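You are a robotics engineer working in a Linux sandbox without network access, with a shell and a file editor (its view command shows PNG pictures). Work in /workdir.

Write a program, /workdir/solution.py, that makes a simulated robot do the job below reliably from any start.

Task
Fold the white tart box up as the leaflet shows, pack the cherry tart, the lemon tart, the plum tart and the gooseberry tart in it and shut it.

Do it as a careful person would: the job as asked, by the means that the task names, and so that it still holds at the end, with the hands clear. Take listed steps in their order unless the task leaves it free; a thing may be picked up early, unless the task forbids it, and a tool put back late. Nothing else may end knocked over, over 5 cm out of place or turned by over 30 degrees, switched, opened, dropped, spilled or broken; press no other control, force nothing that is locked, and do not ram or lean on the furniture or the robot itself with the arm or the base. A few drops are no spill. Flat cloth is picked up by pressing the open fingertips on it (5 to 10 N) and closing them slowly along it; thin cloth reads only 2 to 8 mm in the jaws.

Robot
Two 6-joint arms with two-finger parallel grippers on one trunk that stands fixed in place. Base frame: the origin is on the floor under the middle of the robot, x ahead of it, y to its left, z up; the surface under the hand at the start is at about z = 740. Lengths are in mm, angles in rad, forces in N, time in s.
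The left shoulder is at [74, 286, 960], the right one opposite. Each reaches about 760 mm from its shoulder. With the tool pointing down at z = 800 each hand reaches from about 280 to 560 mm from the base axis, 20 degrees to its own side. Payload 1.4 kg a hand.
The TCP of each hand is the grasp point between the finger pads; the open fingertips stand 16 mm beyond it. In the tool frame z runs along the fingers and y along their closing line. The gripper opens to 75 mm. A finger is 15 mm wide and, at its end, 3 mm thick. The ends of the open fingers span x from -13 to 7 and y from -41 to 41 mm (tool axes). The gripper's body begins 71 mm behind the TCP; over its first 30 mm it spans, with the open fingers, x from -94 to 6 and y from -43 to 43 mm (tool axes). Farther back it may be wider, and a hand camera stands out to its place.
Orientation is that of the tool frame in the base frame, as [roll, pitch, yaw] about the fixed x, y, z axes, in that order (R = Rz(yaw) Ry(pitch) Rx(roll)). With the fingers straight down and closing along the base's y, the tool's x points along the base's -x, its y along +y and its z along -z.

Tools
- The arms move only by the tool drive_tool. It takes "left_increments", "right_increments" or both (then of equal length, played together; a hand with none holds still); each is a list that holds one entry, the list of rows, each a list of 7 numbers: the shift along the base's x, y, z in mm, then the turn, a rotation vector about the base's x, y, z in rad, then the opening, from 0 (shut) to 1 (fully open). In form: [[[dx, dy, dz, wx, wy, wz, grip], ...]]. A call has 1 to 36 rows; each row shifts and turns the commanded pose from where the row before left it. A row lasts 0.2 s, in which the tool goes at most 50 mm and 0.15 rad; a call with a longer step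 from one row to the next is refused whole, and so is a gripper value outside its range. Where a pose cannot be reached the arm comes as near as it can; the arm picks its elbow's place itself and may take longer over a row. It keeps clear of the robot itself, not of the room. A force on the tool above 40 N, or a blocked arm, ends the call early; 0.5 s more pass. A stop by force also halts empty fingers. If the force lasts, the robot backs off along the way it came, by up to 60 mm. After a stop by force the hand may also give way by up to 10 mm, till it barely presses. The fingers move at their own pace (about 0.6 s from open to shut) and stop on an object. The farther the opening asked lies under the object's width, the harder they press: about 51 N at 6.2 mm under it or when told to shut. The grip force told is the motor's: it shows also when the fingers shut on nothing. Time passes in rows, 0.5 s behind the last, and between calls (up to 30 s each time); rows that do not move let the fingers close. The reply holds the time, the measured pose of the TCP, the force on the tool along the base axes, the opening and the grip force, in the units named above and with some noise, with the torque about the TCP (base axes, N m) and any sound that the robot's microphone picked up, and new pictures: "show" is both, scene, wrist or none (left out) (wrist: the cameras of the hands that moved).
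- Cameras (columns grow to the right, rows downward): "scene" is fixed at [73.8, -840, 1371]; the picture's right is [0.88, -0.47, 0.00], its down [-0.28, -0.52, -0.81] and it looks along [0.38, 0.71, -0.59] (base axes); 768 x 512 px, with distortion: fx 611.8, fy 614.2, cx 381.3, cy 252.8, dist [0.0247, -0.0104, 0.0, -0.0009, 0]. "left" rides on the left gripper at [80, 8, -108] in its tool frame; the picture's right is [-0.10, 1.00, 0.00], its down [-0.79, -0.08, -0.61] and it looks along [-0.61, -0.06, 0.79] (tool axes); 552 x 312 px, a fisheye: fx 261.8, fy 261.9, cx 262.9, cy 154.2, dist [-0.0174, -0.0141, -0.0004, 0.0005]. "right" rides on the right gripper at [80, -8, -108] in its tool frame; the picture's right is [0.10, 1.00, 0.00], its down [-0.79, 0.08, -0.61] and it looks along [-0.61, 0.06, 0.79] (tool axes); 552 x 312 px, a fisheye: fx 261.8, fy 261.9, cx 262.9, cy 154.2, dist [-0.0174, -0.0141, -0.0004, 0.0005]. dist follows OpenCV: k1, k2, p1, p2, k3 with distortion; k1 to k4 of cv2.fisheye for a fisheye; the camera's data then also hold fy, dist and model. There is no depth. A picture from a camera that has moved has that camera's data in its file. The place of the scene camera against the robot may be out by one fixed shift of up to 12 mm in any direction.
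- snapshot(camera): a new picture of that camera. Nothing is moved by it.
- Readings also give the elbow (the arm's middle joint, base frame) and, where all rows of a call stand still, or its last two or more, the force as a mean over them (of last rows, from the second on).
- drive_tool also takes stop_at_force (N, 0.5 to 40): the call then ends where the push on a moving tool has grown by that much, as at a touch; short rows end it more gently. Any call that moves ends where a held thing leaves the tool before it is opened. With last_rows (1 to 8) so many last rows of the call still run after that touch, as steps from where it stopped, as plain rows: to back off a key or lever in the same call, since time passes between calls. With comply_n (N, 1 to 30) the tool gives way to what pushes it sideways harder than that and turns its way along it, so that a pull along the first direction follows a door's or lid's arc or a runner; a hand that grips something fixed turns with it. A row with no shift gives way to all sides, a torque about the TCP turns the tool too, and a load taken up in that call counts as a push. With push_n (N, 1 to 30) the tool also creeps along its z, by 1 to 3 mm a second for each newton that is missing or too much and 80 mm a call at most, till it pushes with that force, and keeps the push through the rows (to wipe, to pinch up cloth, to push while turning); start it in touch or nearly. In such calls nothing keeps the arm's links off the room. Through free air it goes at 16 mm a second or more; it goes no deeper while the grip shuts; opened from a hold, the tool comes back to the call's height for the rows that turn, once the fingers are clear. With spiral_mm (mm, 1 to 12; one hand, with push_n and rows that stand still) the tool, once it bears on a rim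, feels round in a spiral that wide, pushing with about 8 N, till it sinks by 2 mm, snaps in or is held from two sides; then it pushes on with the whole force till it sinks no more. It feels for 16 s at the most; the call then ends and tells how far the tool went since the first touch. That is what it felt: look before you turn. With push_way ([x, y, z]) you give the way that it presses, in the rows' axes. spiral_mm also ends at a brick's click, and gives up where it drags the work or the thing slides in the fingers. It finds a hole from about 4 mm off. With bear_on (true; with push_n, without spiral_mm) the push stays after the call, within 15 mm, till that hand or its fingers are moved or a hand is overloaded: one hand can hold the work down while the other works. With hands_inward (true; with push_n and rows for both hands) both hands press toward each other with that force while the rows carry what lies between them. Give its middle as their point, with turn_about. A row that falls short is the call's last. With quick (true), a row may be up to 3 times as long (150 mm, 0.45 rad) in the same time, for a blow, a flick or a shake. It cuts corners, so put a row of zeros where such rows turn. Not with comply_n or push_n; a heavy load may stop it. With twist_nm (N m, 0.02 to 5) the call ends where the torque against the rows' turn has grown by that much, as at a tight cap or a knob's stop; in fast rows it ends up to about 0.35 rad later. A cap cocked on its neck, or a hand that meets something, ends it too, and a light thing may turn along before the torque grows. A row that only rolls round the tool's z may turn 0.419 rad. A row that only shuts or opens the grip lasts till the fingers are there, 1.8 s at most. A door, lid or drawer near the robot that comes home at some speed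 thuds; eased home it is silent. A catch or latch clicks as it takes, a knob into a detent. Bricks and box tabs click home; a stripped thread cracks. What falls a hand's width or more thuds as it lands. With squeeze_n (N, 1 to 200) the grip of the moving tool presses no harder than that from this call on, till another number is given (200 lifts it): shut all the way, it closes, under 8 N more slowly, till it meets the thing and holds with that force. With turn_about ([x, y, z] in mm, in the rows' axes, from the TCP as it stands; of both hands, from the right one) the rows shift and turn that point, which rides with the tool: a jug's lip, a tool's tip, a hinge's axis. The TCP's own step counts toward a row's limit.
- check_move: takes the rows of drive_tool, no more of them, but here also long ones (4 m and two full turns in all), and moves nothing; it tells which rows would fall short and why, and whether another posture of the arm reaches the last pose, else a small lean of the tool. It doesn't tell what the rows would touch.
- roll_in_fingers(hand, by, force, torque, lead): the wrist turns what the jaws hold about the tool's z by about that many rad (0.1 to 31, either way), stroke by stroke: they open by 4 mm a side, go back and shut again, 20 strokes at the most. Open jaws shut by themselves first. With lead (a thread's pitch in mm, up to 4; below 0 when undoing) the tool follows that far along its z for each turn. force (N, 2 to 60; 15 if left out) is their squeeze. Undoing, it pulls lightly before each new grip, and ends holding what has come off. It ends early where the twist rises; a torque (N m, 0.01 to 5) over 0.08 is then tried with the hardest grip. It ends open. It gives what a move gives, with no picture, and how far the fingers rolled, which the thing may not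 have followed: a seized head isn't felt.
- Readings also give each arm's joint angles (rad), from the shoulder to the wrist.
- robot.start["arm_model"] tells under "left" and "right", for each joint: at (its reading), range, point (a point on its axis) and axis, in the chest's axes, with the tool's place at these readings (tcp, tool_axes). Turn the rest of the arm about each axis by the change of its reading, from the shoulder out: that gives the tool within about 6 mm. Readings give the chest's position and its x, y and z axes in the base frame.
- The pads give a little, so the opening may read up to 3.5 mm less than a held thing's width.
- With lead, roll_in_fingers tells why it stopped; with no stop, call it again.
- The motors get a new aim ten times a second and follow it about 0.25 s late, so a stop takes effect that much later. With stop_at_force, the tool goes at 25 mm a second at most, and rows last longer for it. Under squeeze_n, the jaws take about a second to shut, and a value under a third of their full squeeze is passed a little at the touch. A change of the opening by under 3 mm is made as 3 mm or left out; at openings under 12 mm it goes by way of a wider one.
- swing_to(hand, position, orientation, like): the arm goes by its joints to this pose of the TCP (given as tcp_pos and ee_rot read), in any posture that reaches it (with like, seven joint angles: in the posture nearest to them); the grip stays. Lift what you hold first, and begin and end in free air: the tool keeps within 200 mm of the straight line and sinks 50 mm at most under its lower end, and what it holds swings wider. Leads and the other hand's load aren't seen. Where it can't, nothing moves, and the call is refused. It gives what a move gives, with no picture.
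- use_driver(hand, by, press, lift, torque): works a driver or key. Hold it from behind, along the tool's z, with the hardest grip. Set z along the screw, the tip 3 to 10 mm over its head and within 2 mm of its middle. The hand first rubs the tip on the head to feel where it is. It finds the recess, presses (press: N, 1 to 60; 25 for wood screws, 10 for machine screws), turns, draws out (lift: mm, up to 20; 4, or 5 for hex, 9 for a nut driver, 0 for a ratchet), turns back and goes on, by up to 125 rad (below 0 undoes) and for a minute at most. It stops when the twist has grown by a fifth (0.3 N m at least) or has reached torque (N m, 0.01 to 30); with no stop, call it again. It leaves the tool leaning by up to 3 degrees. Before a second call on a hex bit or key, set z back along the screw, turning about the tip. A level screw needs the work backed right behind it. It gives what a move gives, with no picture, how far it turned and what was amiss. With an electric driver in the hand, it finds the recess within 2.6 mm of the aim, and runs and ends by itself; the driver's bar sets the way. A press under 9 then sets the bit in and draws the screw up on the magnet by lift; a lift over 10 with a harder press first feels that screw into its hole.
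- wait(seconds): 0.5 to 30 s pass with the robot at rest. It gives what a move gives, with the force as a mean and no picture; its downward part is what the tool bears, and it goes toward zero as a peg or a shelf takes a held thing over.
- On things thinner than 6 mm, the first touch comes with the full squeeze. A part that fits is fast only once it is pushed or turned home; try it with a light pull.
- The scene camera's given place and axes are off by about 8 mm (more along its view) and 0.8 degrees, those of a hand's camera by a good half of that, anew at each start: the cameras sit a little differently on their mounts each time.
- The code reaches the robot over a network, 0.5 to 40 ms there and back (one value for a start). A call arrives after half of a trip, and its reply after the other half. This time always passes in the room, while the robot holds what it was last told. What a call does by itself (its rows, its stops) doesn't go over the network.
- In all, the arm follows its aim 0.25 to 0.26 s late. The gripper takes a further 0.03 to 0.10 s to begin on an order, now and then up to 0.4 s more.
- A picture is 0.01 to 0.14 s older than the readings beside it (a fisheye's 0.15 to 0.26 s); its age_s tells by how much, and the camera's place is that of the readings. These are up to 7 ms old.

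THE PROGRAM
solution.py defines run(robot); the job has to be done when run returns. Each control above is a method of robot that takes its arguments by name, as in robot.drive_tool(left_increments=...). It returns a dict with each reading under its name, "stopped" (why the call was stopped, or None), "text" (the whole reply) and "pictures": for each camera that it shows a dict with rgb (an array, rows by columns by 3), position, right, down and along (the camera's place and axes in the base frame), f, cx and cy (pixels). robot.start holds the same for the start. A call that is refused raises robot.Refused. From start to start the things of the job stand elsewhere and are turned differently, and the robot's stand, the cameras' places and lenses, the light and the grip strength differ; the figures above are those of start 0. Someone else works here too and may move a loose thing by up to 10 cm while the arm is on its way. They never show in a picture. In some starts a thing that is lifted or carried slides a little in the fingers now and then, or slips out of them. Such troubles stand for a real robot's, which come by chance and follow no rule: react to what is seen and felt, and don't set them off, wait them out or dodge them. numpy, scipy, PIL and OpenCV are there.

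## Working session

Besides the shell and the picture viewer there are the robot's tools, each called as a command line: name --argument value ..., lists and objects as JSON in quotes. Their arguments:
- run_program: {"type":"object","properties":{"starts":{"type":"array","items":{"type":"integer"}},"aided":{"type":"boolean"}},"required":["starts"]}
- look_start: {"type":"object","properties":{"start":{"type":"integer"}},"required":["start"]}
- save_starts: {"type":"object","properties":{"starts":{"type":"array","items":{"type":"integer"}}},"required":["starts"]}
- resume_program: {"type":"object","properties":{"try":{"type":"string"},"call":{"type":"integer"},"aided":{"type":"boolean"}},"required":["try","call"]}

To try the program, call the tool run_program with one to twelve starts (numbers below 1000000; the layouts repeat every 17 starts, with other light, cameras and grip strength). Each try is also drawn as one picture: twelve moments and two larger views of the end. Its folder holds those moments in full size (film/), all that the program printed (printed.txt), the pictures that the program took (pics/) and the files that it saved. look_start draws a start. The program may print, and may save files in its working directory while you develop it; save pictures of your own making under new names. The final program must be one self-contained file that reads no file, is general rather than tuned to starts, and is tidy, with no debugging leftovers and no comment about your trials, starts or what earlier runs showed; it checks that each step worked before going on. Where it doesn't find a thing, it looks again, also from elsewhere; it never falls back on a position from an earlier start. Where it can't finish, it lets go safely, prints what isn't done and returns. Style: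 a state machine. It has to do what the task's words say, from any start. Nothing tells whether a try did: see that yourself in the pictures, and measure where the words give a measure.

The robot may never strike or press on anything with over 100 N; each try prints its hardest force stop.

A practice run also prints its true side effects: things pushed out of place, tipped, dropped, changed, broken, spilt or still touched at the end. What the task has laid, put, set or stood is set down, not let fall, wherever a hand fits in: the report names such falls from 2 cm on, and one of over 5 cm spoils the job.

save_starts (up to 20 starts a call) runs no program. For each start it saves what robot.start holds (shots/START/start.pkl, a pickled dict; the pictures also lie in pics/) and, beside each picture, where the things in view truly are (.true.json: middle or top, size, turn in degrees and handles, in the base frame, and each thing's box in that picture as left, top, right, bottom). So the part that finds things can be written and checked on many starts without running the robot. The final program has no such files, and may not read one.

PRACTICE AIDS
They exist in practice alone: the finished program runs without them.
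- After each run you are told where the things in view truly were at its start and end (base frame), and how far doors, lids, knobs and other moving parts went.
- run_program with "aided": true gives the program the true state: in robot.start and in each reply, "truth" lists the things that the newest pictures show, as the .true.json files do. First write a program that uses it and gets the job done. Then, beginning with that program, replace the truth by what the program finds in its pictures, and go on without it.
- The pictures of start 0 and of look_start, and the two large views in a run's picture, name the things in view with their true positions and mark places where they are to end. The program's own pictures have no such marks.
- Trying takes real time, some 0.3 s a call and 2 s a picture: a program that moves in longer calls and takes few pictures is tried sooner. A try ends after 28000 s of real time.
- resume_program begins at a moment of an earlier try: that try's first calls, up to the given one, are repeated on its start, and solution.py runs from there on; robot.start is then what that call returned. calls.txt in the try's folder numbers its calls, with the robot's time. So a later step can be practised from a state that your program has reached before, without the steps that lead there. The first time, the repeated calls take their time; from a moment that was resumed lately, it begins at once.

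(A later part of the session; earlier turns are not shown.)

View /workdir/shots/16/pics/000_scene.png

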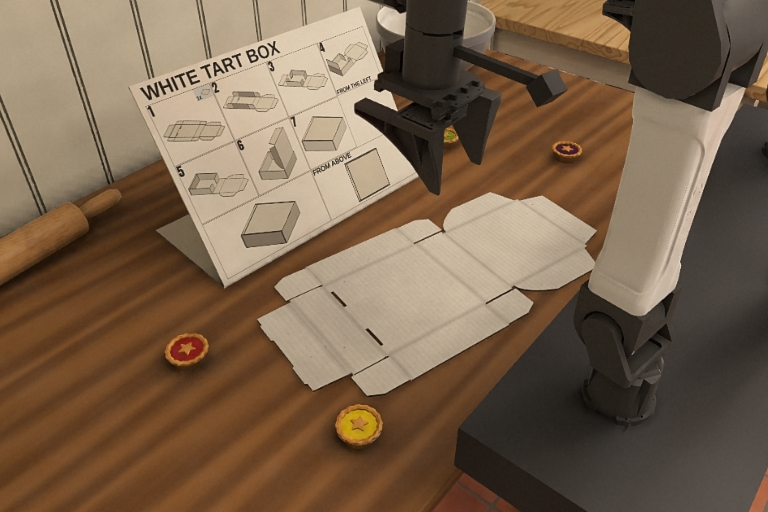

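```bash
cd /workdir; pip list 2>/dev/null | head -40; python3 --version; which gcc g++; cat > solution.py <<'E'
import numpy as np, os, sys
from scipy.spatial.transform import Rotation as Rot

def run(robot):
    print(os.getcwd(), os.path.exists('/workdir/w'))
    st={'r':robot.start}
    cmd={h:(np.array(robot.start[h+'_tcp_pos']),Rot.from_euler('xyz',robot.start[h+'_ee_rot'])) for h in ('left','right')}
    def go(h,p,R,g=1,show='none',step=30,**k):
        p0,R0=cmd[h]; p=np.array(p,float)
        w=(R*R0.inv()).as_rotvec(); d=p-p0
        n=int(max(1,np.ceil(np.linalg.norm(d)/step),np.ceil(np.linalg.norm(w)/0.12)))
        rows=[list(d/n)+list(w/n)+[g]]*n
        r=robot.drive_tool(**{h+'_increments':[rows]},show=show,**k)
        cmd[h]=(p,R)
        e=(Rot.from_euler('xyz',r[h+'_ee_rot'])*R.inv()).as_rotvec()
        print(h,'t',r['t'],'cmd',p,'err',np.round(np.array(r[h+'_tcp_pos'])-p,1),np.round(e,3),'F',r[h+'_force'],r['stopped'])
        st['r']=r
        return r
    def ori(yaw=0,pitch=0,roll=0):
        return Rot.from_euler('z',yaw,degrees=True)*Rot.from_euler('x',roll,degrees=True)*Rot.from_euler('y',-pitch,degrees=True)*Rot.from_euler('y',180,degrees=True)
    go('right',[330,-400,980],ori())
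    r=go('left',[400,0,950],ori(0,30),show='both')
    print(r['text']); print(r.keys()); print(r.get('truth'))
    go('left',[400,0,900],ori(0,0),show='wrist')
    go('left',[400,0,900],ori(0,-30),show='wrist')
    go('left',[400,60,830],ori(0,-30),show='wrist')
    go('left',[400,60,830],ori(0,0),show='wrist')
    go('left',[400,60,830],ori(0,0),g=0,show='both')
    go('left',[400,60,830],ori(90,0),g=0,show='both')
    go('left',[400,0,830],ori(0,0),g=0)
    go('left',[400,0,780],ori(0,0),g=0,show='wrist')
    for z in range(775,735,-4):
        r=go('left',[400,0,z],ori(0,0),g=0)
    r=go('left',[400,0,z],ori(0,0),g=0,show='both')
    go('left',[400,0,830],ori(0,0),g=0)
    go('left',[330,300,950],ori(0,0),g=1)
    go('right',[360,-200,900],ori(0,-30),show='wrist')
    go('right',[360,-200,830],ori(0,-30),show='wrist')
    go('right',[450,-150,900],ori(0,20),show='both')
E
```

```text
Python 3.13.15which: no gcc in (/usr/local/sbin:/usr/local/bin:/usr/sbin:/usr/bin:/sbin:/bin)
which: no g++ in (/usr/local/sbin:/usr/local/bin:/usr/sbin:/usr/bin:/sbin:/bin)
```

run_program --starts '[0]' --aided true

```text
start 0: the program ran to its end; ended at 36 s after 26 calls; force stops 0; side effects: none; picture: runs/003_start0/film.png
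truly, at the start (base frame, mm): white tart box middle [400.0, -35.0, 741.0], turned 166.0 degrees; cherry tart middle [277.0, 249.0, 750.0], turned 91.0 degrees; white tart box inside top [400.0, -37.0, 743.0], turned 166.0 degrees; lemon tart middle [389.0, 315.0, 750.0], turned 48.0 degrees; plum tart middle [322.0, -435.0, 750.0], turned 148.0 degrees; gooseberry tart middle [442.0, -520.0, 750.0], turned 14.0 degrees; white tart box right side middle [296.0, -10.0, 741.0], turned to -0.0 degrees (shut 90.0, open 0.0); white tart box right front ear middle [322.0, 99.0, 741.0], turned to -0.0 degrees (shut 90.0, open 0.0); white tart box lid middle [349.0, -248.0, 741.0], turned to 0.0 degrees (shut 90.0, open 0.0); white tart box right lid wing middle [254.0, -229.0, 741.0], turned to 0.0 degrees (shut 90.0, open 0.0); white tart box front wall middle [426.0, 74.0, 741.0], turned to -0.0 degrees (shut 90.0, open 0.0); white tart box back wall middle [374.0, -144.0, 741.0], turned to -0.0 degrees (shut 90.0, open 0.0); white tart box wall top middle [433.0, 102.0, 741.0], turned to -0.0 degrees (shut 90.0, open 0.0); white tart box right back ear middle [270.0, -119.0, 741.0], turned to 0.0 degrees (shut 90.0, open 0.0); white tart box left lid wing middle [442.0, -274.0, 741.0], turned to 0.0 degrees (shut 90.0, open 0.0); white tart box inner wall middle [440.0, 130.0, 741.0], turned to -0.0 degrees (shut 90.0, open 0.0)
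truly, at the end (base frame, mm): white tart box middle [400.0, -35.0, 742.0], turned 167.0 degrees; cherry tart middle [277.0, 249.0, 750.0], turned 91.0 degrees; white tart box inside top [400.0, -36.0, 743.0], turned 167.0 degrees; lemon tart middle [389.0, 315.0, 750.0], turned 48.0 degrees; plum tart middle [322.0, -435.0, 750.0], turned 148.0 degrees; gooseberry tart middle [442.0, -520.0, 750.0], turned 14.0 degrees; white tart box left back ear middle [478.0, -168.0, 742.0], turned to 0.0 degrees (shut 90.0, open 0.0); white tart box left lid wing middle [442.0, -274.0, 741.0], turned to 0.0 degrees (shut 90.0, open 0.0); white tart box back wall middle [374.0, -144.0, 742.0], turned to -0.0 degrees (shut 90.0, open 0.0); white tart box lid middle [349.0, -248.0, 741.0], turned to 0.0 degrees (shut 90.0, open 0.0); white tart box left side middle [504.0, -60.0, 742.0], turned to 0.0 degrees (shut 90.0, open 0.0); white tart box lid flap middle [325.0, -348.0, 741.0], turned to -0.0 degrees (shut 90.0, open 0.0); white tart box right lid wing middle [254.0, -229.0, 742.0], turned to 0.0 degrees (shut 90.0, open 0.0); white tart box right back ear middle [270.0, -119.0, 742.0], turned to 0.0 degrees (shut 90.0, open 0.0); white tart box right front ear middle [322.0, 100.0, 742.0], turned to 0.0 degrees (shut 90.0, open 0.0); white tart box inner wall middle [440.0, 130.0, 742.0], turned to -0.0 degrees (shut 90.0, open 0.0)
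truly, parts that move: white tart box right side turns from 90 (shut) to 0 (open) degrees: -0 at the start, -0 to -0 on the way, 0 at the end; white tart box right front ear turns from 90 (shut) to 0 (open) degrees: -0 at the start, -0 to -0 on the way, 0 at the end; white tart box lid turns from 90 (shut) to 0 (open) degrees: 0 at the start, 0 to 0 on the way, 0 at the end; white tart box right lid wing turns from 90 (shut) to 0 (open) degrees: 0 at the start, 0 to 0 on the way, 0 at the end; white tart box front wall turns from 90 (shut) to 0 (open) degrees: -0 at the start, -0 to -0 on the way, 0 at the end; white tart box back wall turns from 90 (shut) to 0 (open) degrees: -0 at the start, -0 to -0 on the way, -0 at the end; white tart box wall top turns from 90 (shut) to 0 (open) degrees: -0 at the start, -0 to -0 on the way, -0 at the end; white tart box right back ear turns from 90 (shut) to 0 (open) degrees: 0 at the start, 0 to 0 on the way, 0 at the end
ivot': [276.0, -91.0, 741.0], 'now': 0.0, 'shut_open': [90.0, 0.0]}]
left t 5.2 cmd [400.   0. 900.] err [-0.8 -1.   2.6] [-0.002 -0.014 -0.004] F [-2.7, 2.0, -1.5] None
left t 6.1 cmd [400.   0. 900.] err [ 12.3 -11.   -4.1] [-0.041 -0.541  0.009] F [0.6, 0.8, -1.1] None
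left t 7.4 cmd [400.  60. 830.] err [-4.  1. -7.] [ 0.015 -0.461 -0.006] F [1.6, -1.1, -1.0] None
left t 9.0 cmd [400.  60. 830.] err [-1.5  2.8 -4.1] [ 0.001 -0.459 -0.001] F [1.1, -0.3, 0.0] None
left t 10.3 cmd [400.  60. 830.] err [-1.7  3.1 -5.5] [ 0.001 -0.461 -0.001] F [1.6, 0.8, 0.3] None
left t 13.5 cmd [400.  60. 830.] err [-0.4  1.8  2.1] [ 0.466 -0.069 -0.255] F [-1.7, 1.7, -0.6] None
left t 16.9 cmd [400.   0. 830.] err [ 1.1  5.2 -5.5] [-0.044 -0.456 -0.236] F [-0.4, 0.6, -0.2] None
left t 17.9 cmd [400.   0. 780.] err [3.6 1.4 7.1] [-0.059 -0.475 -0.236] F [-0.8, -0.6, 0.1] None
left t 18.6 cmd [400.   0. 775.] err [3.5 1.2 6.2] [-0.059 -0.473 -0.236] F [-0.4, 1.0, 0.4] None
left t 19.4 cmd [400.   0. 771.] err [3.4 0.7 6.2] [-0.059 -0.473 -0.236] F [0.8, -0.6, 0.7] None
left t 20.1 cmd [400.   0. 767.] err [3.6 1.  5.6] [-0.059 -0.473 -0.236] F [0.3, -0.8, 1.0] None
left t 20.8 cmd [400.   0. 763.] err [3.1 0.2 6.4] [-0.06  -0.475 -0.238] F [0.2, -0.4, 1.2] None
left t 21.6 cmd [400.   0. 759.] err [3.3 1.4 7.4] [-0.059 -0.475 -0.236] F [0.0, 1.2, 1.9] None
left t 22.3 cmd [400.   0. 755.] err [ 3.1  1.2 10.9] [-0.059 -0.475 -0.236] F [-0.3, 0.8, 3.8] None
left t 23.0 cmd [400.   0. 751.] err [ 3.6  1.3 14.4] [-0.06  -0.475 -0.238] F [-2.1, 2.1, 5.7] None
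left t 23.8 cmd [400.   0. 747.] err [ 3.6  1.2 18. ] [-0.058 -0.476 -0.238] F [-2.0, 2.0, 7.1] None
left t 24.5 cmd [400.   0. 743.] err [ 3.2  1.  21.4] [-0.058 -0.476 -0.24 ] F [-4.0, 2.7, 10.3] None
left t 25.2 cmd [400.   0. 739.] err [ 3.2  1.1 25. ] [-0.058 -0.476 -0.242] F [-3.6, 1.6, 11.4] None
left t 26.0 cmd [400.   0. 739.] err [ 3.4  1.3 25. ] [-0.057 -0.476 -0.241] F [-4.2, 2.5, 12.8] None
left t 27.3 cmd [400.   0. 830.] err [-1.6  6.1 -8. ] [-0.045 -0.454 -0.247] F [-0.2, 0.4, -0.1] None
left t 30.3 cmd [330. 300. 950.] err [-1.2  0.9 -6.2] [-0.06  -0.452 -0.243] F [0.0, -0.4, -1.2] None
right t 32.2 cmd [ 360. -200.  900.] err [ -8.6 -51.8  20.5] [-0.003 -0.145  0.005] F [-1.3, -1.2, 0.5] None
right t 33.3 cmd [ 360. -200.  830.] err [ -5.9 -51.6  24.6] [-0.003 -0.147  0.003] F [-0.1, 0.6, 1.3] None
right t 35.5 cmd [ 450. -150.  900.] err [ -8.1 -51.5  17.3] [-0.001 -0.122  0.003] F [1.4, 0.6, 0.3] None
```

```bash
cd /workdir/runs/003_start0; ls . pics film; cut -c1-400 printed.txt | head -40; cat calls.txt | cut -c1-200
```

```text
.:
calls.txt
film
film.png
pics
printed.txt
solution.py

film:
00_0s.png
01_4s.png
02_9s.png
03_10s.png
04_13s.png
05_19s.png
06_19s.png
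07_24s.png
08_26s.png
09_32s.png
10_35s.png
11_36s.png

pics:
000_left.json
000_left.png
000_right.json
000_right.png
000_scene.json
000_scene.png
002_left.json
002_left.png
002_scene.json
002_scene.png
003_left.json
003_left.png
004_left.json
004_left.png
005_left.json
005_left.png
006_left.json
006_left.png
008_left.json
008_left.png
008_scene.json
008_scene.png
009_left.json
009_left.png
009_scene.json
009_scene.png
011_left.json
011_left.png
024_left.json
024_left.png
024_scene.json
024_scene.png
027_right.json
027_right.png
029_right.json
029_right.png
030_right.json
030_right.png
030_scene.json
030_scene.png
/workdir/runs/003_start0 True
right t 2.0 cmd [ 330. -400.  980.] err [-2.7  2.3  1.1] [-0.002  0.007 -0.004] F [-1.8, 0.6, -0.8] None
left t 3.6 cmd [400.   0. 950.] err [-3.4  1.9  2. ] [-0.005  0.009 -0.001] F [-1.8, 1.0, -0.4] None
t: 3.6
left_tcp_pos: [396.6, 1.9, 952.0]
left_ee_rot: [-3.136, 0.515, -3.14]
left_force: [-1.8, 1.0, -0.4]
left_torque: [-0.04, -0.01, 0.0]
left_opening: 75.1
left_grip_force: 0.1
left_joint angles: [0.792, 0.463, 0.0, 1.384, 0.913, 1.925, 0.724]
left_elbow: [157.0, 201.9, 1196.0]
right_tcp_pos: [327.4, -398.0, 981.2]
right_ee_rot: [-3.14, -0.007, 3.138]
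right_force: [-1.2, 0.2, -1.3]
right_torque: [-0.01, -0.03, -0.02]
right_opening: 75.1
right_grip_force: 0.1
right_joint angles: [-0.304, 0.211, 0.0, 1.587, 1.347, 1.574, -0.3]
right_elbow: [131.9, -323.0, 1218.0]
left joints allow a turn about the tool's z of: [2.793, -1.222]
chest position: [0.0, 0.1, 960.1]
chest axes: [[1.0, 0.0, 0.0], [0.0, 1.0, 0.0], [0.0, 0.0, 1.0]]
dict_keys(['stopped', 'text', 't', 'left_tcp_pos', 'left_ee_rot', 'left_force', 'left_torque', 'left_opening', 'left_grip_force', 'left_joint angles', 'left_elbow', 'right_tcp_pos', 'right_ee_rot', 'right_force', 'right_torque', 'right_opening', 'right_grip_force', 'right_joint angles', 'right_elbow', "left joints allow a turn about the tool's z of", 'chest position', 'chest axes', 'truth', 'pictu
[{'name': 'white tart box', 'centre': [400.0, -35.0, 741.0], 'size': [163.0, 173.0, 3.0], 'yaw': 166.0, 'tilt': 0, 'foot_top_z': [740.0, 743.0]}, {'name': 'cherry tart', 'centre': [277.0, 249.0, 750.0], 'size': [53.0, 53.0, 20.0], 'yaw': 91.0, 'tilt': 0, 'foot_top_z': [740.0, 760.0]}, {'name': 'white tart box inside', 'top': [400.0, -37.0, 743.0], 'size': [136.0, 136.0], 'yaw': 166.0}, {'name': 'l
left t 5.2 cmd [400.   0. 900.] err [-0.8 -1.   2.6] [-0.002 -0.014 -0.004] F [-2.7, 2.0, -1.5] None
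left t 6.1 cmd [400.   0. 900.] err [ 12.3 -11.   -4.1] [-0.041 -0.541  0.009] F [0.6, 0.8, -1.1] None
left t 7.4 cmd [400.  60. 830.] err [-4.  1. -7.] [ 0.015 -0.461 -0.006] F [1.6, -1.1, -1.0] None
left t 9.0 cmd [400.  60. 830.] err [-1.5  2.8 -4.1] [ 0.001 -0.459 -0.001] F [1.1, -0.3, 0.0] None
left t 10.3 cmd [400.  60. 830.] err [-1.7  3.1 -5.5] [ 0.001 -0.461 -0.001] F [1.6, 0.8, 0.3] None
left t 13.5 cmd [400.  60. 830.] err [-0.4  1.8  2.1] [ 0.466 -0.069 -0.255] F [-1.7, 1.7, -0.6] None
left t 16.9 cmd [400.   0. 830.] err [ 1.1  5.2 -5.5] [-0.044 -0.456 -0.236] F [-0.4, 0.6, -0.2] None
left t 17.9 cmd [400.   0. 780.] err [3.6 1.4 7.1] [-0.059 -0.475 -0.236] F [-0.8, -0.6, 0.1] None
left t 18.6 cmd [400.   0. 775.] err [3.5 1.2 6.2] [-0.059 -0.473 -0.236] F [-0.4, 1.0, 0.4] None
left t 19.4 cmd [400.   0. 771.] err [3.4 0.7 6.2] [-0.059 -0.473 -0.236] F [0.8, -0.6, 0.7] None
left t 20.1 cmd [400.   0. 767.] err [3.6 1.  5.6] [-0.059 -0.473 -0.236] F [0.3, -0.8, 1.0] None
left t 20.8 cmd [400.   0. 763.] err [3.1 0.2 6.4] [-0.06  -0.475 -0.238] F [0.2, -0.4, 1.2] None
left t 21.6 cmd [400.   0. 759.] err [3.3 1.4 7.4] [-0.059 -0.475 -0.236] F [0.0, 1.2, 1.9] None
left t 22.3 cmd [400.   0. 755.] err [ 3.1  1.2 10.9] [-0.059 -0.475 -0.236] F [-0.3, 0.8, 3.8] None
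left t 23.0 cmd [400.   0. 751.] err [ 3.6  1.3 14.4] [-0.06  -0.475 -0.238] F [-2.1, 2.1, 5.7] None
1 2.0 s drive_tool
2 3.6 s drive_tool
3 5.2 s drive_tool
4 6.1 s drive_tool
5 7.4 s drive_tool
6 9.0 s drive_tool
7 10.3 s drive_tool
8 13.5 s drive_tool
9 16.9 s drive_tool
10 17.9 s drive_tool
11 18.6 s drive_tool
12 19.4 s drive_tool
13 20.1 s drive_tool
14 20.8 s drive_tool
15 21.6 s drive_tool
16 22.3 s drive_tool
17 23.0 s drive_tool
18 23.8 s drive_tool
19 24.5 s drive_tool
20 25.2 s drive_tool
21 26.0 s drive_tool
22 27.3 s drive_tool
23 30.3 s drive_tool
24 32.2 s drive_tool
25 33.3 s drive_tool
26 35.5 s drive_tool
```

View /workdir/runs/003_start0/film.png

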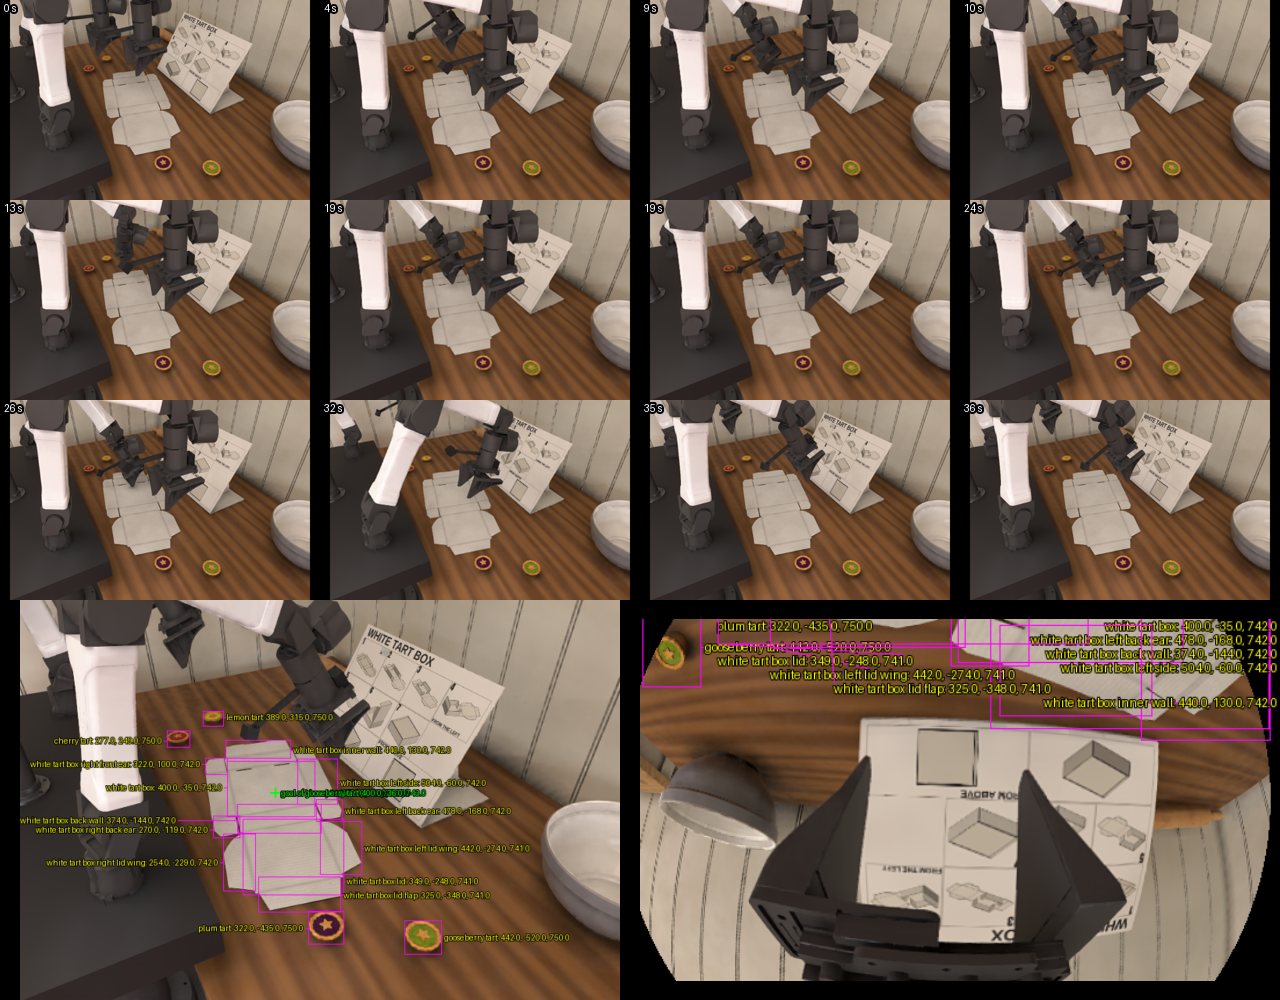

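```bash
cd /workdir; cat > w/mont.py <<'E'
import sys
from PIL import Image, ImageDraw
def mont(files,out,cols=2,scale=1.0,size=None):
    ims=[Image.open(f).convert('RGB') for f in files]
    if size is None: size=(int(max(i.width for i in ims)*scale),int(max(i.height for i in ims)*scale))
    rows=(len(ims)+cols-1)//cols
    W=Image.new('RGB',(size[0]*cols,size[1]*rows))
    for k,(im,f) in enumerate(zip(ims,files)):
        s=min(size[0]/im.width,size[1]/im.height)
        im=im.resize((int(im.width*s),int(im.height*s)),Image.LANCZOS)
        ImageDraw.Draw(im).text((3,3),f.split('/')[-1],fill=(0,255,0))
        W.paste(im,((k%cols)*size[0],(k//cols)*size[1]))
    W.save(out)
if __name__=='__main__':
    mont(sys.argv[3:],'/workdir/w/m.png',int(sys.argv[1]),float(sys.argv[2]))
E
cd runs/003_start0/pics; python3 /workdir/w/mont.py 2 1.4 002_left.png 003_left.png 006_left.png 008_left.png 011_left.png 024_left.png 027_right.png 029_right.png
```

```text
(no output)
```

View /workdir/w/m.png

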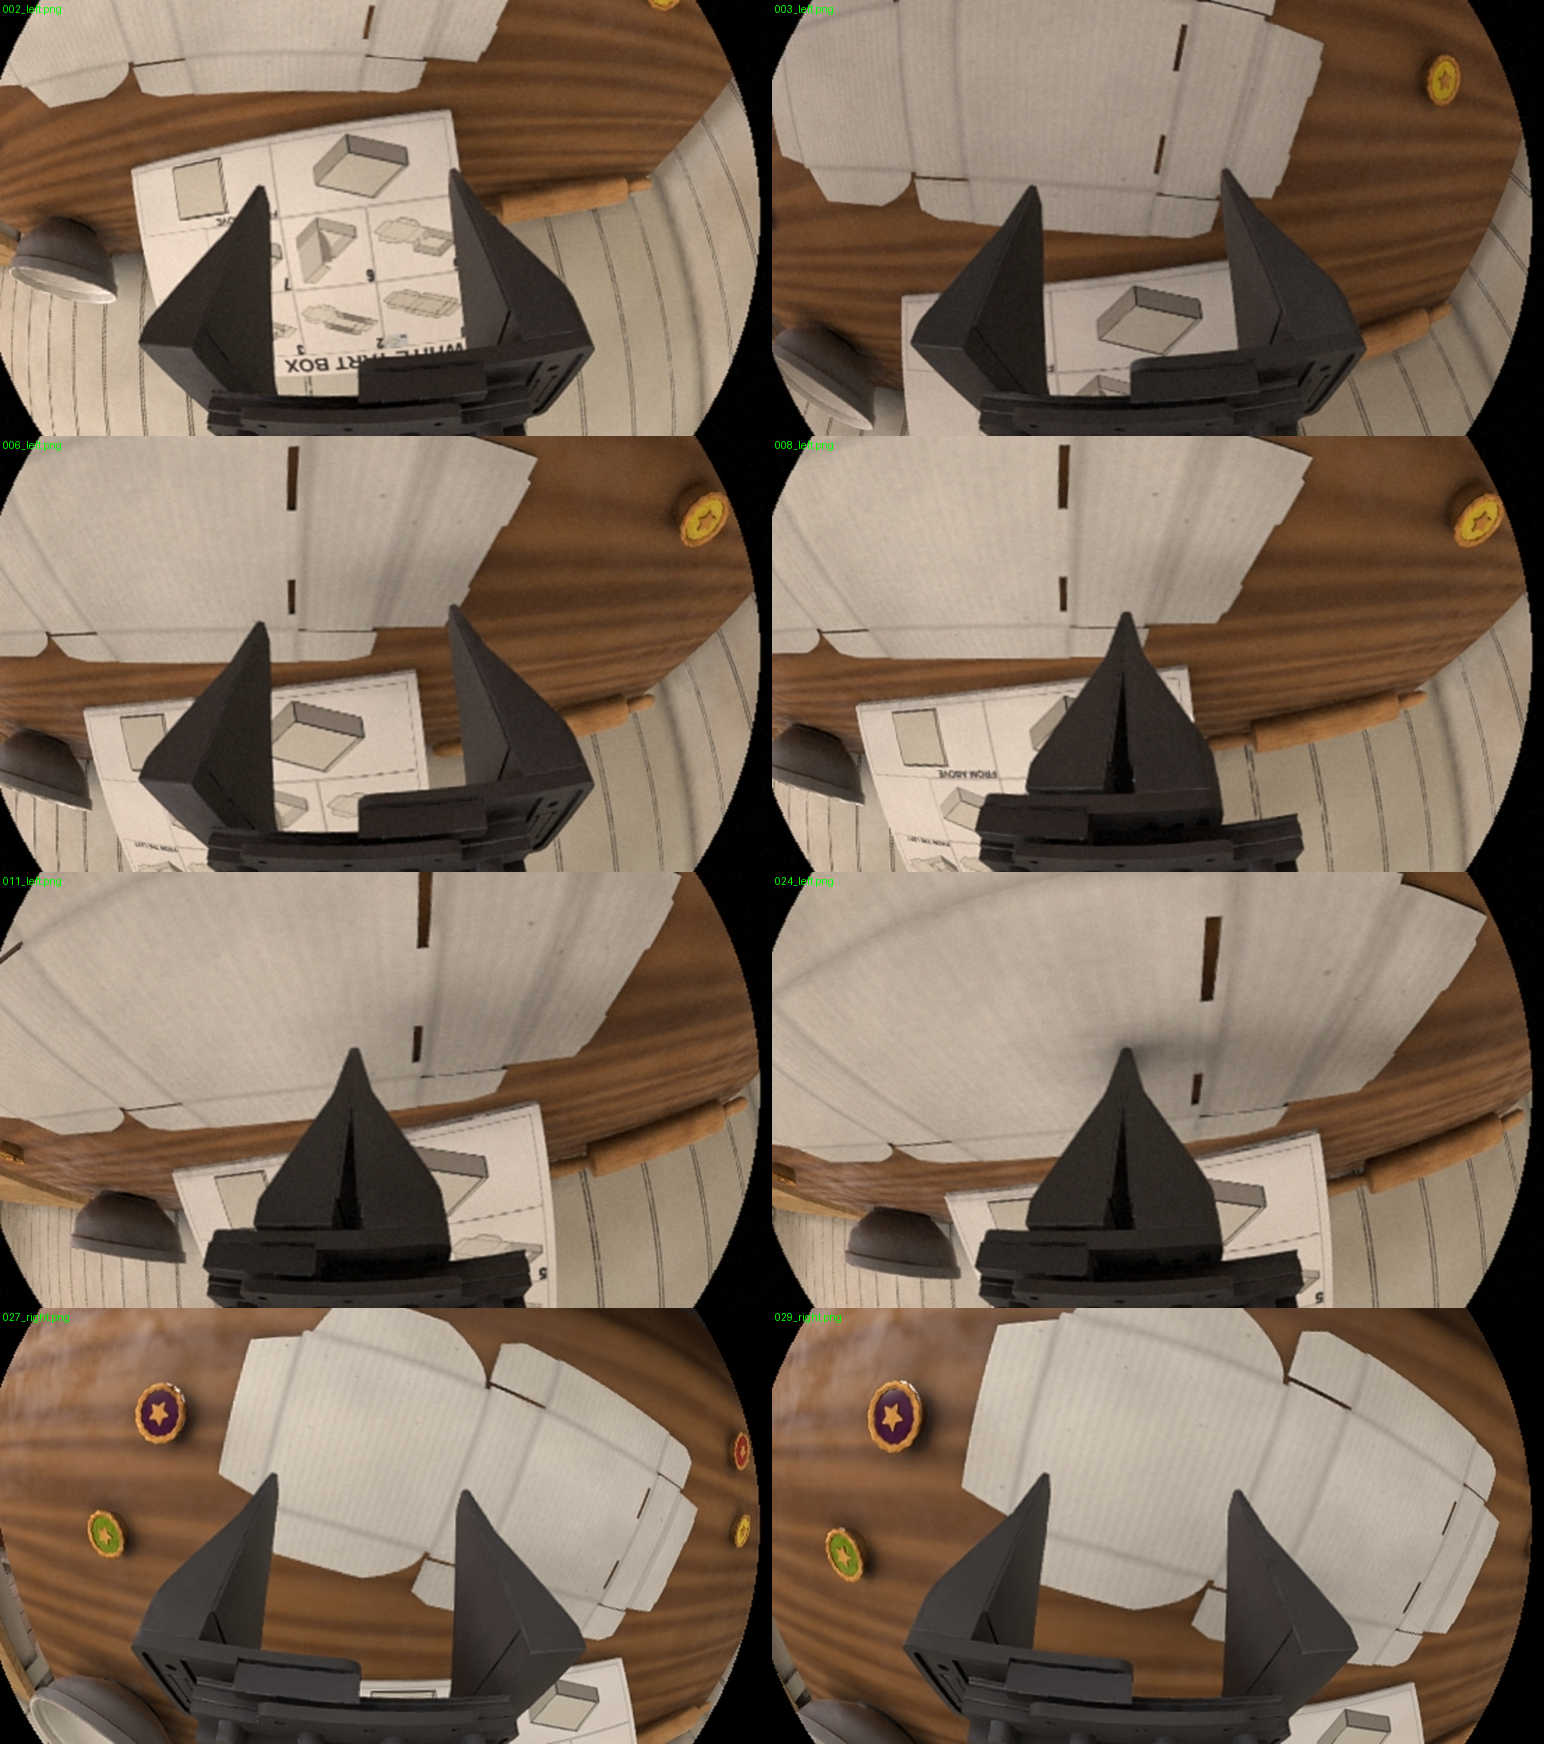

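```bash
cd /workdir; cat > w/base.py <<'E'
import numpy as np, cv2, json, pickle
from scipy.spatial.transform import Rotation as Rot
def loadpic(path):
    d=json.load(open(path.replace('.png','.json')))
    for k in ('position','right','down','along','dist'): d[k]=np.array(d[k],float)
    d['rgb']=cv2.imread(path)[:,:,::-1].copy()
    return d
def proj(pic,P,R=None,t=None):
    if R is None: R=np.array([pic['right'],pic['down'],pic['along']]); t=pic['position']
    c=(np.asarray(P,float)-t)@R.T
    k=pic['dist']
    if pic['model']=='fisheye':
        r=np.hypot(c[...,0],c[...,1])+1e-12
        th=np.arctan2(r,c[...,2]); t2=th*th
        d=th*(1+t2*(k[0]+t2*(k[1]+t2*(k[2]+t2*k[3]))))/r
        x,y=c[...,0]*d,c[...,1]*d
    else:
        a,b=c[...,0]/c[...,2],c[...,1]/c[...,2]; r2=a*a+b*b
        s=1+r2*(k[0]+r2*(k[1]+r2*k[4]))
        x=a*s+2*k[2]*a*b+k[3]*(r2+2*a*a); y=b*s+k[2]*(r2+2*b*b)+2*k[3]*a*b
    return np.stack([pic['f']*x+pic['cx'],pic['fy']*y+pic['cy']],-1)
E
python3 - <<'E'
import sys; sys.path.insert(0,'/workdir/w')
from base import *
outs=[]
for i in (16,14):
    pic=loadpic(f'/workdir/shots/{i}/pics/000_scene.png')
    T={t['name']:t for t in json.load(open(f'/workdir/shots/{i}/pics/000_scene.true.json'))['things']}
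    y=np.radians(T['white tart box']['yaw']-180); c=np.array(T['white tart box inside']['top']); c[2]=742
    u=np.array([np.cos(y),np.sin(y),0]); v=np.array([-u[1],u[0],0])
    s=2.6
    V,U=np.meshgrid(np.arange(220,-370,-1/s),np.arange(160,-160,-1/s))
    P=c+U[...,None]*u+V[...,None]*v
    q=proj(pic,P).astype(np.float32)
    im=cv2.remap(pic['rgb'],q[...,0],q[...,1],cv2.INTER_CUBIC)
    for a in range(-350,220,50): cv2.line(im,(int((220-a)*s),0),(int((220-a)*s),20),(0,255,0)); cv2.putText(im,str(a),(int((220-a)*s),30),0,0.4,(0,255,0))
    outs.append(im)
cv2.imwrite('/workdir/w/m.png',np.vstack(outs)[:,:,::-1])
E
```

```text
(no output)
```

View /workdir/w/m.png

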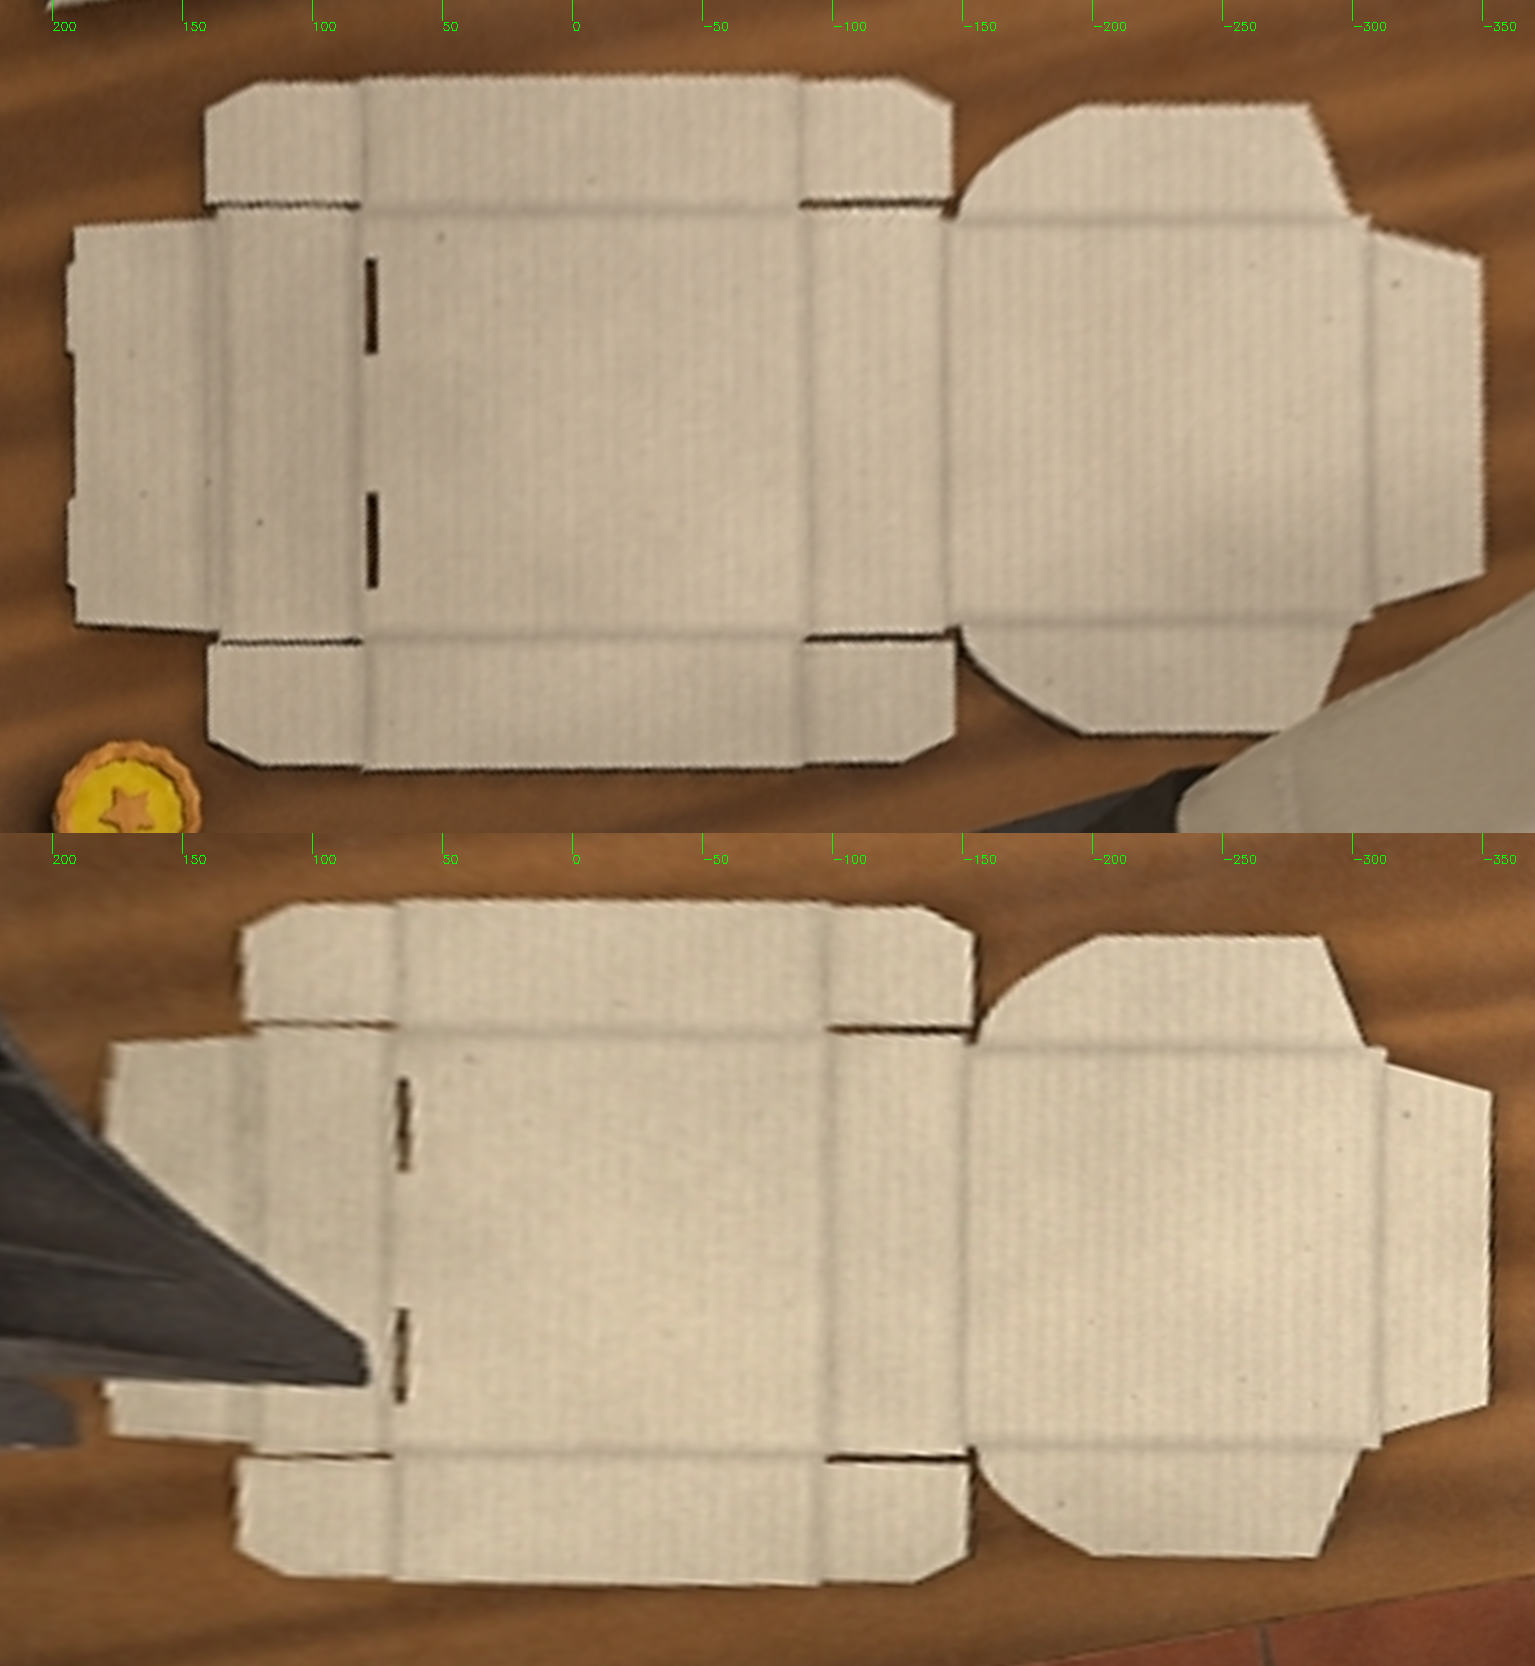

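```bash
cd /workdir; cat >> w/base.py <<'E'
def rodr(a,q):
    K=np.array([[0,-a[2],a[1]],[a[2],0,-a[0]],[-a[1],a[0],0]])
    return np.eye(3)+np.sin(q)*K+(1-np.cos(q))*K@K
class Kin:
    J=[0,1,3,4,5,6]
    def __init__(s,start,h):
        m=start['arm_model'][h]; o=np.array(start['chest position'])
        s.at=np.array(m['at'])[s.J]; s.lim=np.array(m['range'])[s.J]
        s.pt=np.array(m['point'])[s.J]+o; s.ax=np.array(m['axis'])[s.J]; s.ax/=np.linalg.norm(s.ax,axis=1)[:,None]
        s.tcp=np.array(m['tcp'])+o; s.R=Rot.from_matrix(np.array(m['tool_axes']).T).as_matrix()
    def fk(s,q):
        R=np.eye(3); t=np.zeros(3); P=[];A=[]
        for i in range(6):
            P.append(R@s.pt[i]+t); A.append(R@s.ax[i])
            Ri=rodr(s.ax[i],q[i]-s.at[i])
            t=t+R@(s.pt[i]-Ri@s.pt[i]); R=R@Ri
        return R@s.tcp+t,R@s.R,np.array(P),np.array(A)
    def ik(s,p,R,q=None,margin=0.03,it=40):
        q=np.array(s.at if q is None else q,float)
        for _ in range(it):
            pp,RR,P,A=s.fk(q)
            e=np.r_[p-pp,200*cv2.Rodrigues(R@RR.T)[0].ravel()]
            if np.abs(e).max()<0.05: break
            Jm=np.vstack([np.cross(A,pp-P).T,200*A.T])
            dq=np.linalg.solve(Jm.T@Jm+25*np.eye(6),Jm.T@e)
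            dq*=min(1,0.5/np.abs(dq).max())
            q=np.clip(q+dq,s.lim[:,0]+margin,s.lim[:,1]-margin)
        return q,np.linalg.norm(e)
def ori(yaw=0,pitch=0,roll=0):
    return (Rot.from_euler('z',yaw,degrees=True)*Rot.from_euler('x',roll,degrees=True)*Rot.from_euler('y',180-pitch,degrees=True)).as_matrix()
E
python3 - <<'E'
import sys; sys.path.insert(0,'/workdir/w')
from base import *
st=pickle.load(open('/workdir/shots/0/start.pkl','rb'))
K=Kin(st,'left')
print(K.fk(np.array([0.792, 0.463, 1.384, 0.913, 1.925, 0.724]))[0])
p,R,P,A=K.fk(np.array([0,0,np.pi/2,np.pi/2,np.pi/2,0])); print(p,R.round(2),P.round(1),A.round(2),sep='\n')
# reach for vertical tool: radial distance vs pitch
for z in (758,800,900):
  print('z',z)
  for pitch in (-45,-30,-15,0,15,30,45,60,75,90):
    ok=[]
    for r in range(100,800,10):
        q,e=K.ik(np.array([60+r,300,z]),ori(0,pitch),[0,.8,1.2,1,1.57,0])
        if e<1: ok.append(r)
    print(pitch,ok[:1],ok[-1:])
E
for i in 0 1 5 8 15; do python3 -c "
import pickle
m=pickle.load(open('/workdir/shots/$i/start.pkl','rb'))['arm_model']
print(m['left']['point'][0],m['right']['point'][0])"; done
```

```text
[396.9207537    1.99664064 952.09464462]
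[ 281.03024677  300.1048688  1043.75934161]
[[-1. -0.  0.]
 [-0.  1.  0.]
 [-0.  0. -1.]]
[[  60.   300.1  919.2]
 [  80.   300.1  960.1]
 [  80.1  300.1 1224.1]
 [ 325.   300.1 1284.1]
 [ 364.5  300.1 1210.1]
 [ 325.   300.1 1174.8]]
[[ 0.  0. -1.]
 [-0.  1.  0.]
 [-0.  1.  0.]
 [-0.  1.  0.]
 [ 1.  0. -0.]
 [-0. -0.  1.]]
z 758
-45 [100] [270]
-30 [100] [350]
-15 [100] [420]
0 [100] [490]
15 [130] [550]
30 [190] [610]
45 [260] [670]
60 [330] [720]
75 [470] [740]
90 [590] [750]
z 800
-45 [100] [250]
-30 [100] [330]
-15 [100] [410]
0 [100] [480]
15 [100] [550]
30 [170] [610]
45 [250] [670]
60 [300] [720]
75 [430] [750]
90 [570] [760]
z 900
-45 [100] [160]
-30 [100] [250]
-15 [100] [350]
0 [100] [450]
15 [100] [520]
30 [100] [590]
45 [120] [650]
60 [190] [710]
75 [330] [750]
90 [480] [770]
[60.0, 300.0, -40.9] [60.0, -300.0, -40.9]
[60.0, 300.0, -40.9] [60.0, -300.0, -40.9]
[60.0, 300.0, -40.9] [60.0, -300.0, -40.9]
[60.0, 300.0, -40.9] [60.0, -300.0, -40.9]
[60.0, 300.0, -40.9] [60.0, -300.0, -40.9]
```

```bash
cd /workdir; cat > w/dev.py <<'E'
import sys; sys.path.insert(0,'/workdir/w')
from base import *
np.set_printoptions(suppress=True,precision=1,linewidth=200)
H=('left','right')
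def rv(R): return Rot.from_matrix(R).as_rotvec()
def rm(w): return Rot.from_rotvec(w).as_matrix()
class Dev:
    def __init__(s,robot,cmd=None):
        s.robot=robot; s.r=robot.start; s.T={}
        st=robot.start if 'arm_model' in robot.start else pickle.load(open('/workdir/shots/0/start.pkl','rb'))
        s.K={h:Kin(st,h) for h in H}
        s.cmd={h:[s.pos(h),s.R(h),min(1,s.r[h+'_opening']/75)] for h in H}
        s.n=0; s.upd(s.r)
    def pos(s,h): return np.array(s.r[h+'_tcp_pos'])
    def R(s,h): return Rot.from_euler('xyz',s.r[h+'_ee_rot']).as_matrix()
    def q(s,h): return np.array(s.r[h+'_joint angles'])[Kin.J]
    def tip(s,h): return s.pos(h)+s.R(h)@TIP
    def upd(s,r):
        s.r=r; s.seen=[]
        for t in r.get('truth') or []:
            n=t['name'].replace('white tart box','').strip() or 'box'; s.T[n]=t; s.seen.append(n)
    def frame(s):
        y=np.radians(s.T['box']['yaw']-180); s.yaw=(np.degrees(y)+180)%360-180
        s.B=rm([0,0,y]); c=np.array(s.T['box']['centre'],float); c[2]=740; s.o=c-s.B@[0,1.8,0]
    def W(s,u,v,z): return s.o+s.B@np.array([u,v,z],float)
    def L(s,p): return s.B.T@(p-s.o)
    def ang(s):
        b=s.T['box']
        return 'box %s y%s t%s '%(b['centre'],b['yaw'],b['tilt'])+' '.join('%s=%d'%(''.join(w[0] for w in n.split()).upper() if n not in('lid',) else 'lid',round(s.T[n]['now'])) for n in s.seen if 'now' in s.T[n] and abs(s.T[n]['now'])>0.6)
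    def go(s,left=None,right=None,step=30,rot=0.12,show='none',log=True,**k):
        """each hand: list of (tip position, R, grip) way points"""
        W={h:w for h,w in (('left',left),('right',right)) if w is not None}
        W={h:(w if isinstance(w,list) else [w]) for h,w in W.items()}
        rows={h:[] for h in W}
        for i in range(max(len(w) for w in W.values())):
            seg={};n=1
            for h,w in W.items():
                t,R,g=w[min(i,len(w)-1)]; p0,R0,g0=s.cmd[h]
                if R is None: R=R0
                if g is None: g=g0
                t0=p0+R0@TIP; t=t0 if t is None else np.array(t,float)
                a=rv(R@R0.T); seg[h]=(t0,t,R0,a,g)
                n=max(n,int(np.ceil(np.linalg.norm(t-t0)/step)),int(np.ceil(np.linalg.norm(a)/rot)))
            for h,(t0,t,R0,a,g) in seg.items():
                q=s.q(h)
                for j in range(1,n+1):
                    R=rm(a*j/n)@R0; p=t0+(t-t0)*j/n-R@TIP
                    rows[h].append([float(x) for x in np.r_[p-s.cmd[h][0],a/n,g]]); s.cmd[h]=[p,R,g]
                q,e=s.K[h].ik(p,R,q)
                if e>2: print('!! unreachable',h,e,q)
        N=len(next(iter(rows.values())))
        for a in range(0,N,36):
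            r=s.robot.drive_tool(**{h+'_increments':[rows[h][a:a+36]] for h in rows},show=show if a+36>=N else 'none',**k); s.n+=1
            s.upd(r)
            ex=[l for l in r['text'].split('\n') if not l.startswith(('t:','left_','right_','chest','left joints','right joints','pictures'))]
            if ex or r['stopped']: print('   >>',r['stopped'],ex)
        if log:
            for h in W:
                print('#%d %s tip'%(s.n,h[0]),s.L(s.tip(h)),'err',s.B.T@(s.pos(h)-s.cmd[h][0]),'%.0fdeg'%np.degrees(np.linalg.norm(rv(s.R(h)@s.cmd[h][1].T))),'F',s.B.T@np.array(r[h+'_force']),'op',r[h+'_opening'],s.ang() if show!='none' else '')
        return r
TIP=np.array([0,0,16.])
E
cat > solution.py <<'E'
import sys; sys.path.insert(0,'/workdir/w')
from dev import *
def run(robot):
    d=Dev(robot); d.frame(); W=d.W; y=d.yaw
    Rr=ori(y+50,20); Rl=ori(y,30)
    d.go(left=(W(-150,40,120),Rl,0),right=(W(40,-60,120),Rr,0))
    d.go(left=(W(-150,40,30),Rl,0),right=(W(40,-60,30),Rr,0),show='both')
    d.go(left=(W(-150,40,-10),Rl,0),right=(W(40,-60,-20),Rr,0),step=10,show='both')
    for u in (-140,-133,-126,-120):
        d.go(left=(W(u,40,-8),Rl,0),step=5,show='scene')
    for a in (10,20,30,45,60,75,90):
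        r=42; t=np.radians(a)
        d.go(left=(W(-81.5-r*np.cos(t),40,r*np.sin(t)+5),Rl,0),step=5,show='scene')
    d.go(left=(W(-150,40,60),Rl,0),step=10,show='both')
E
```

```text
(no output)
```

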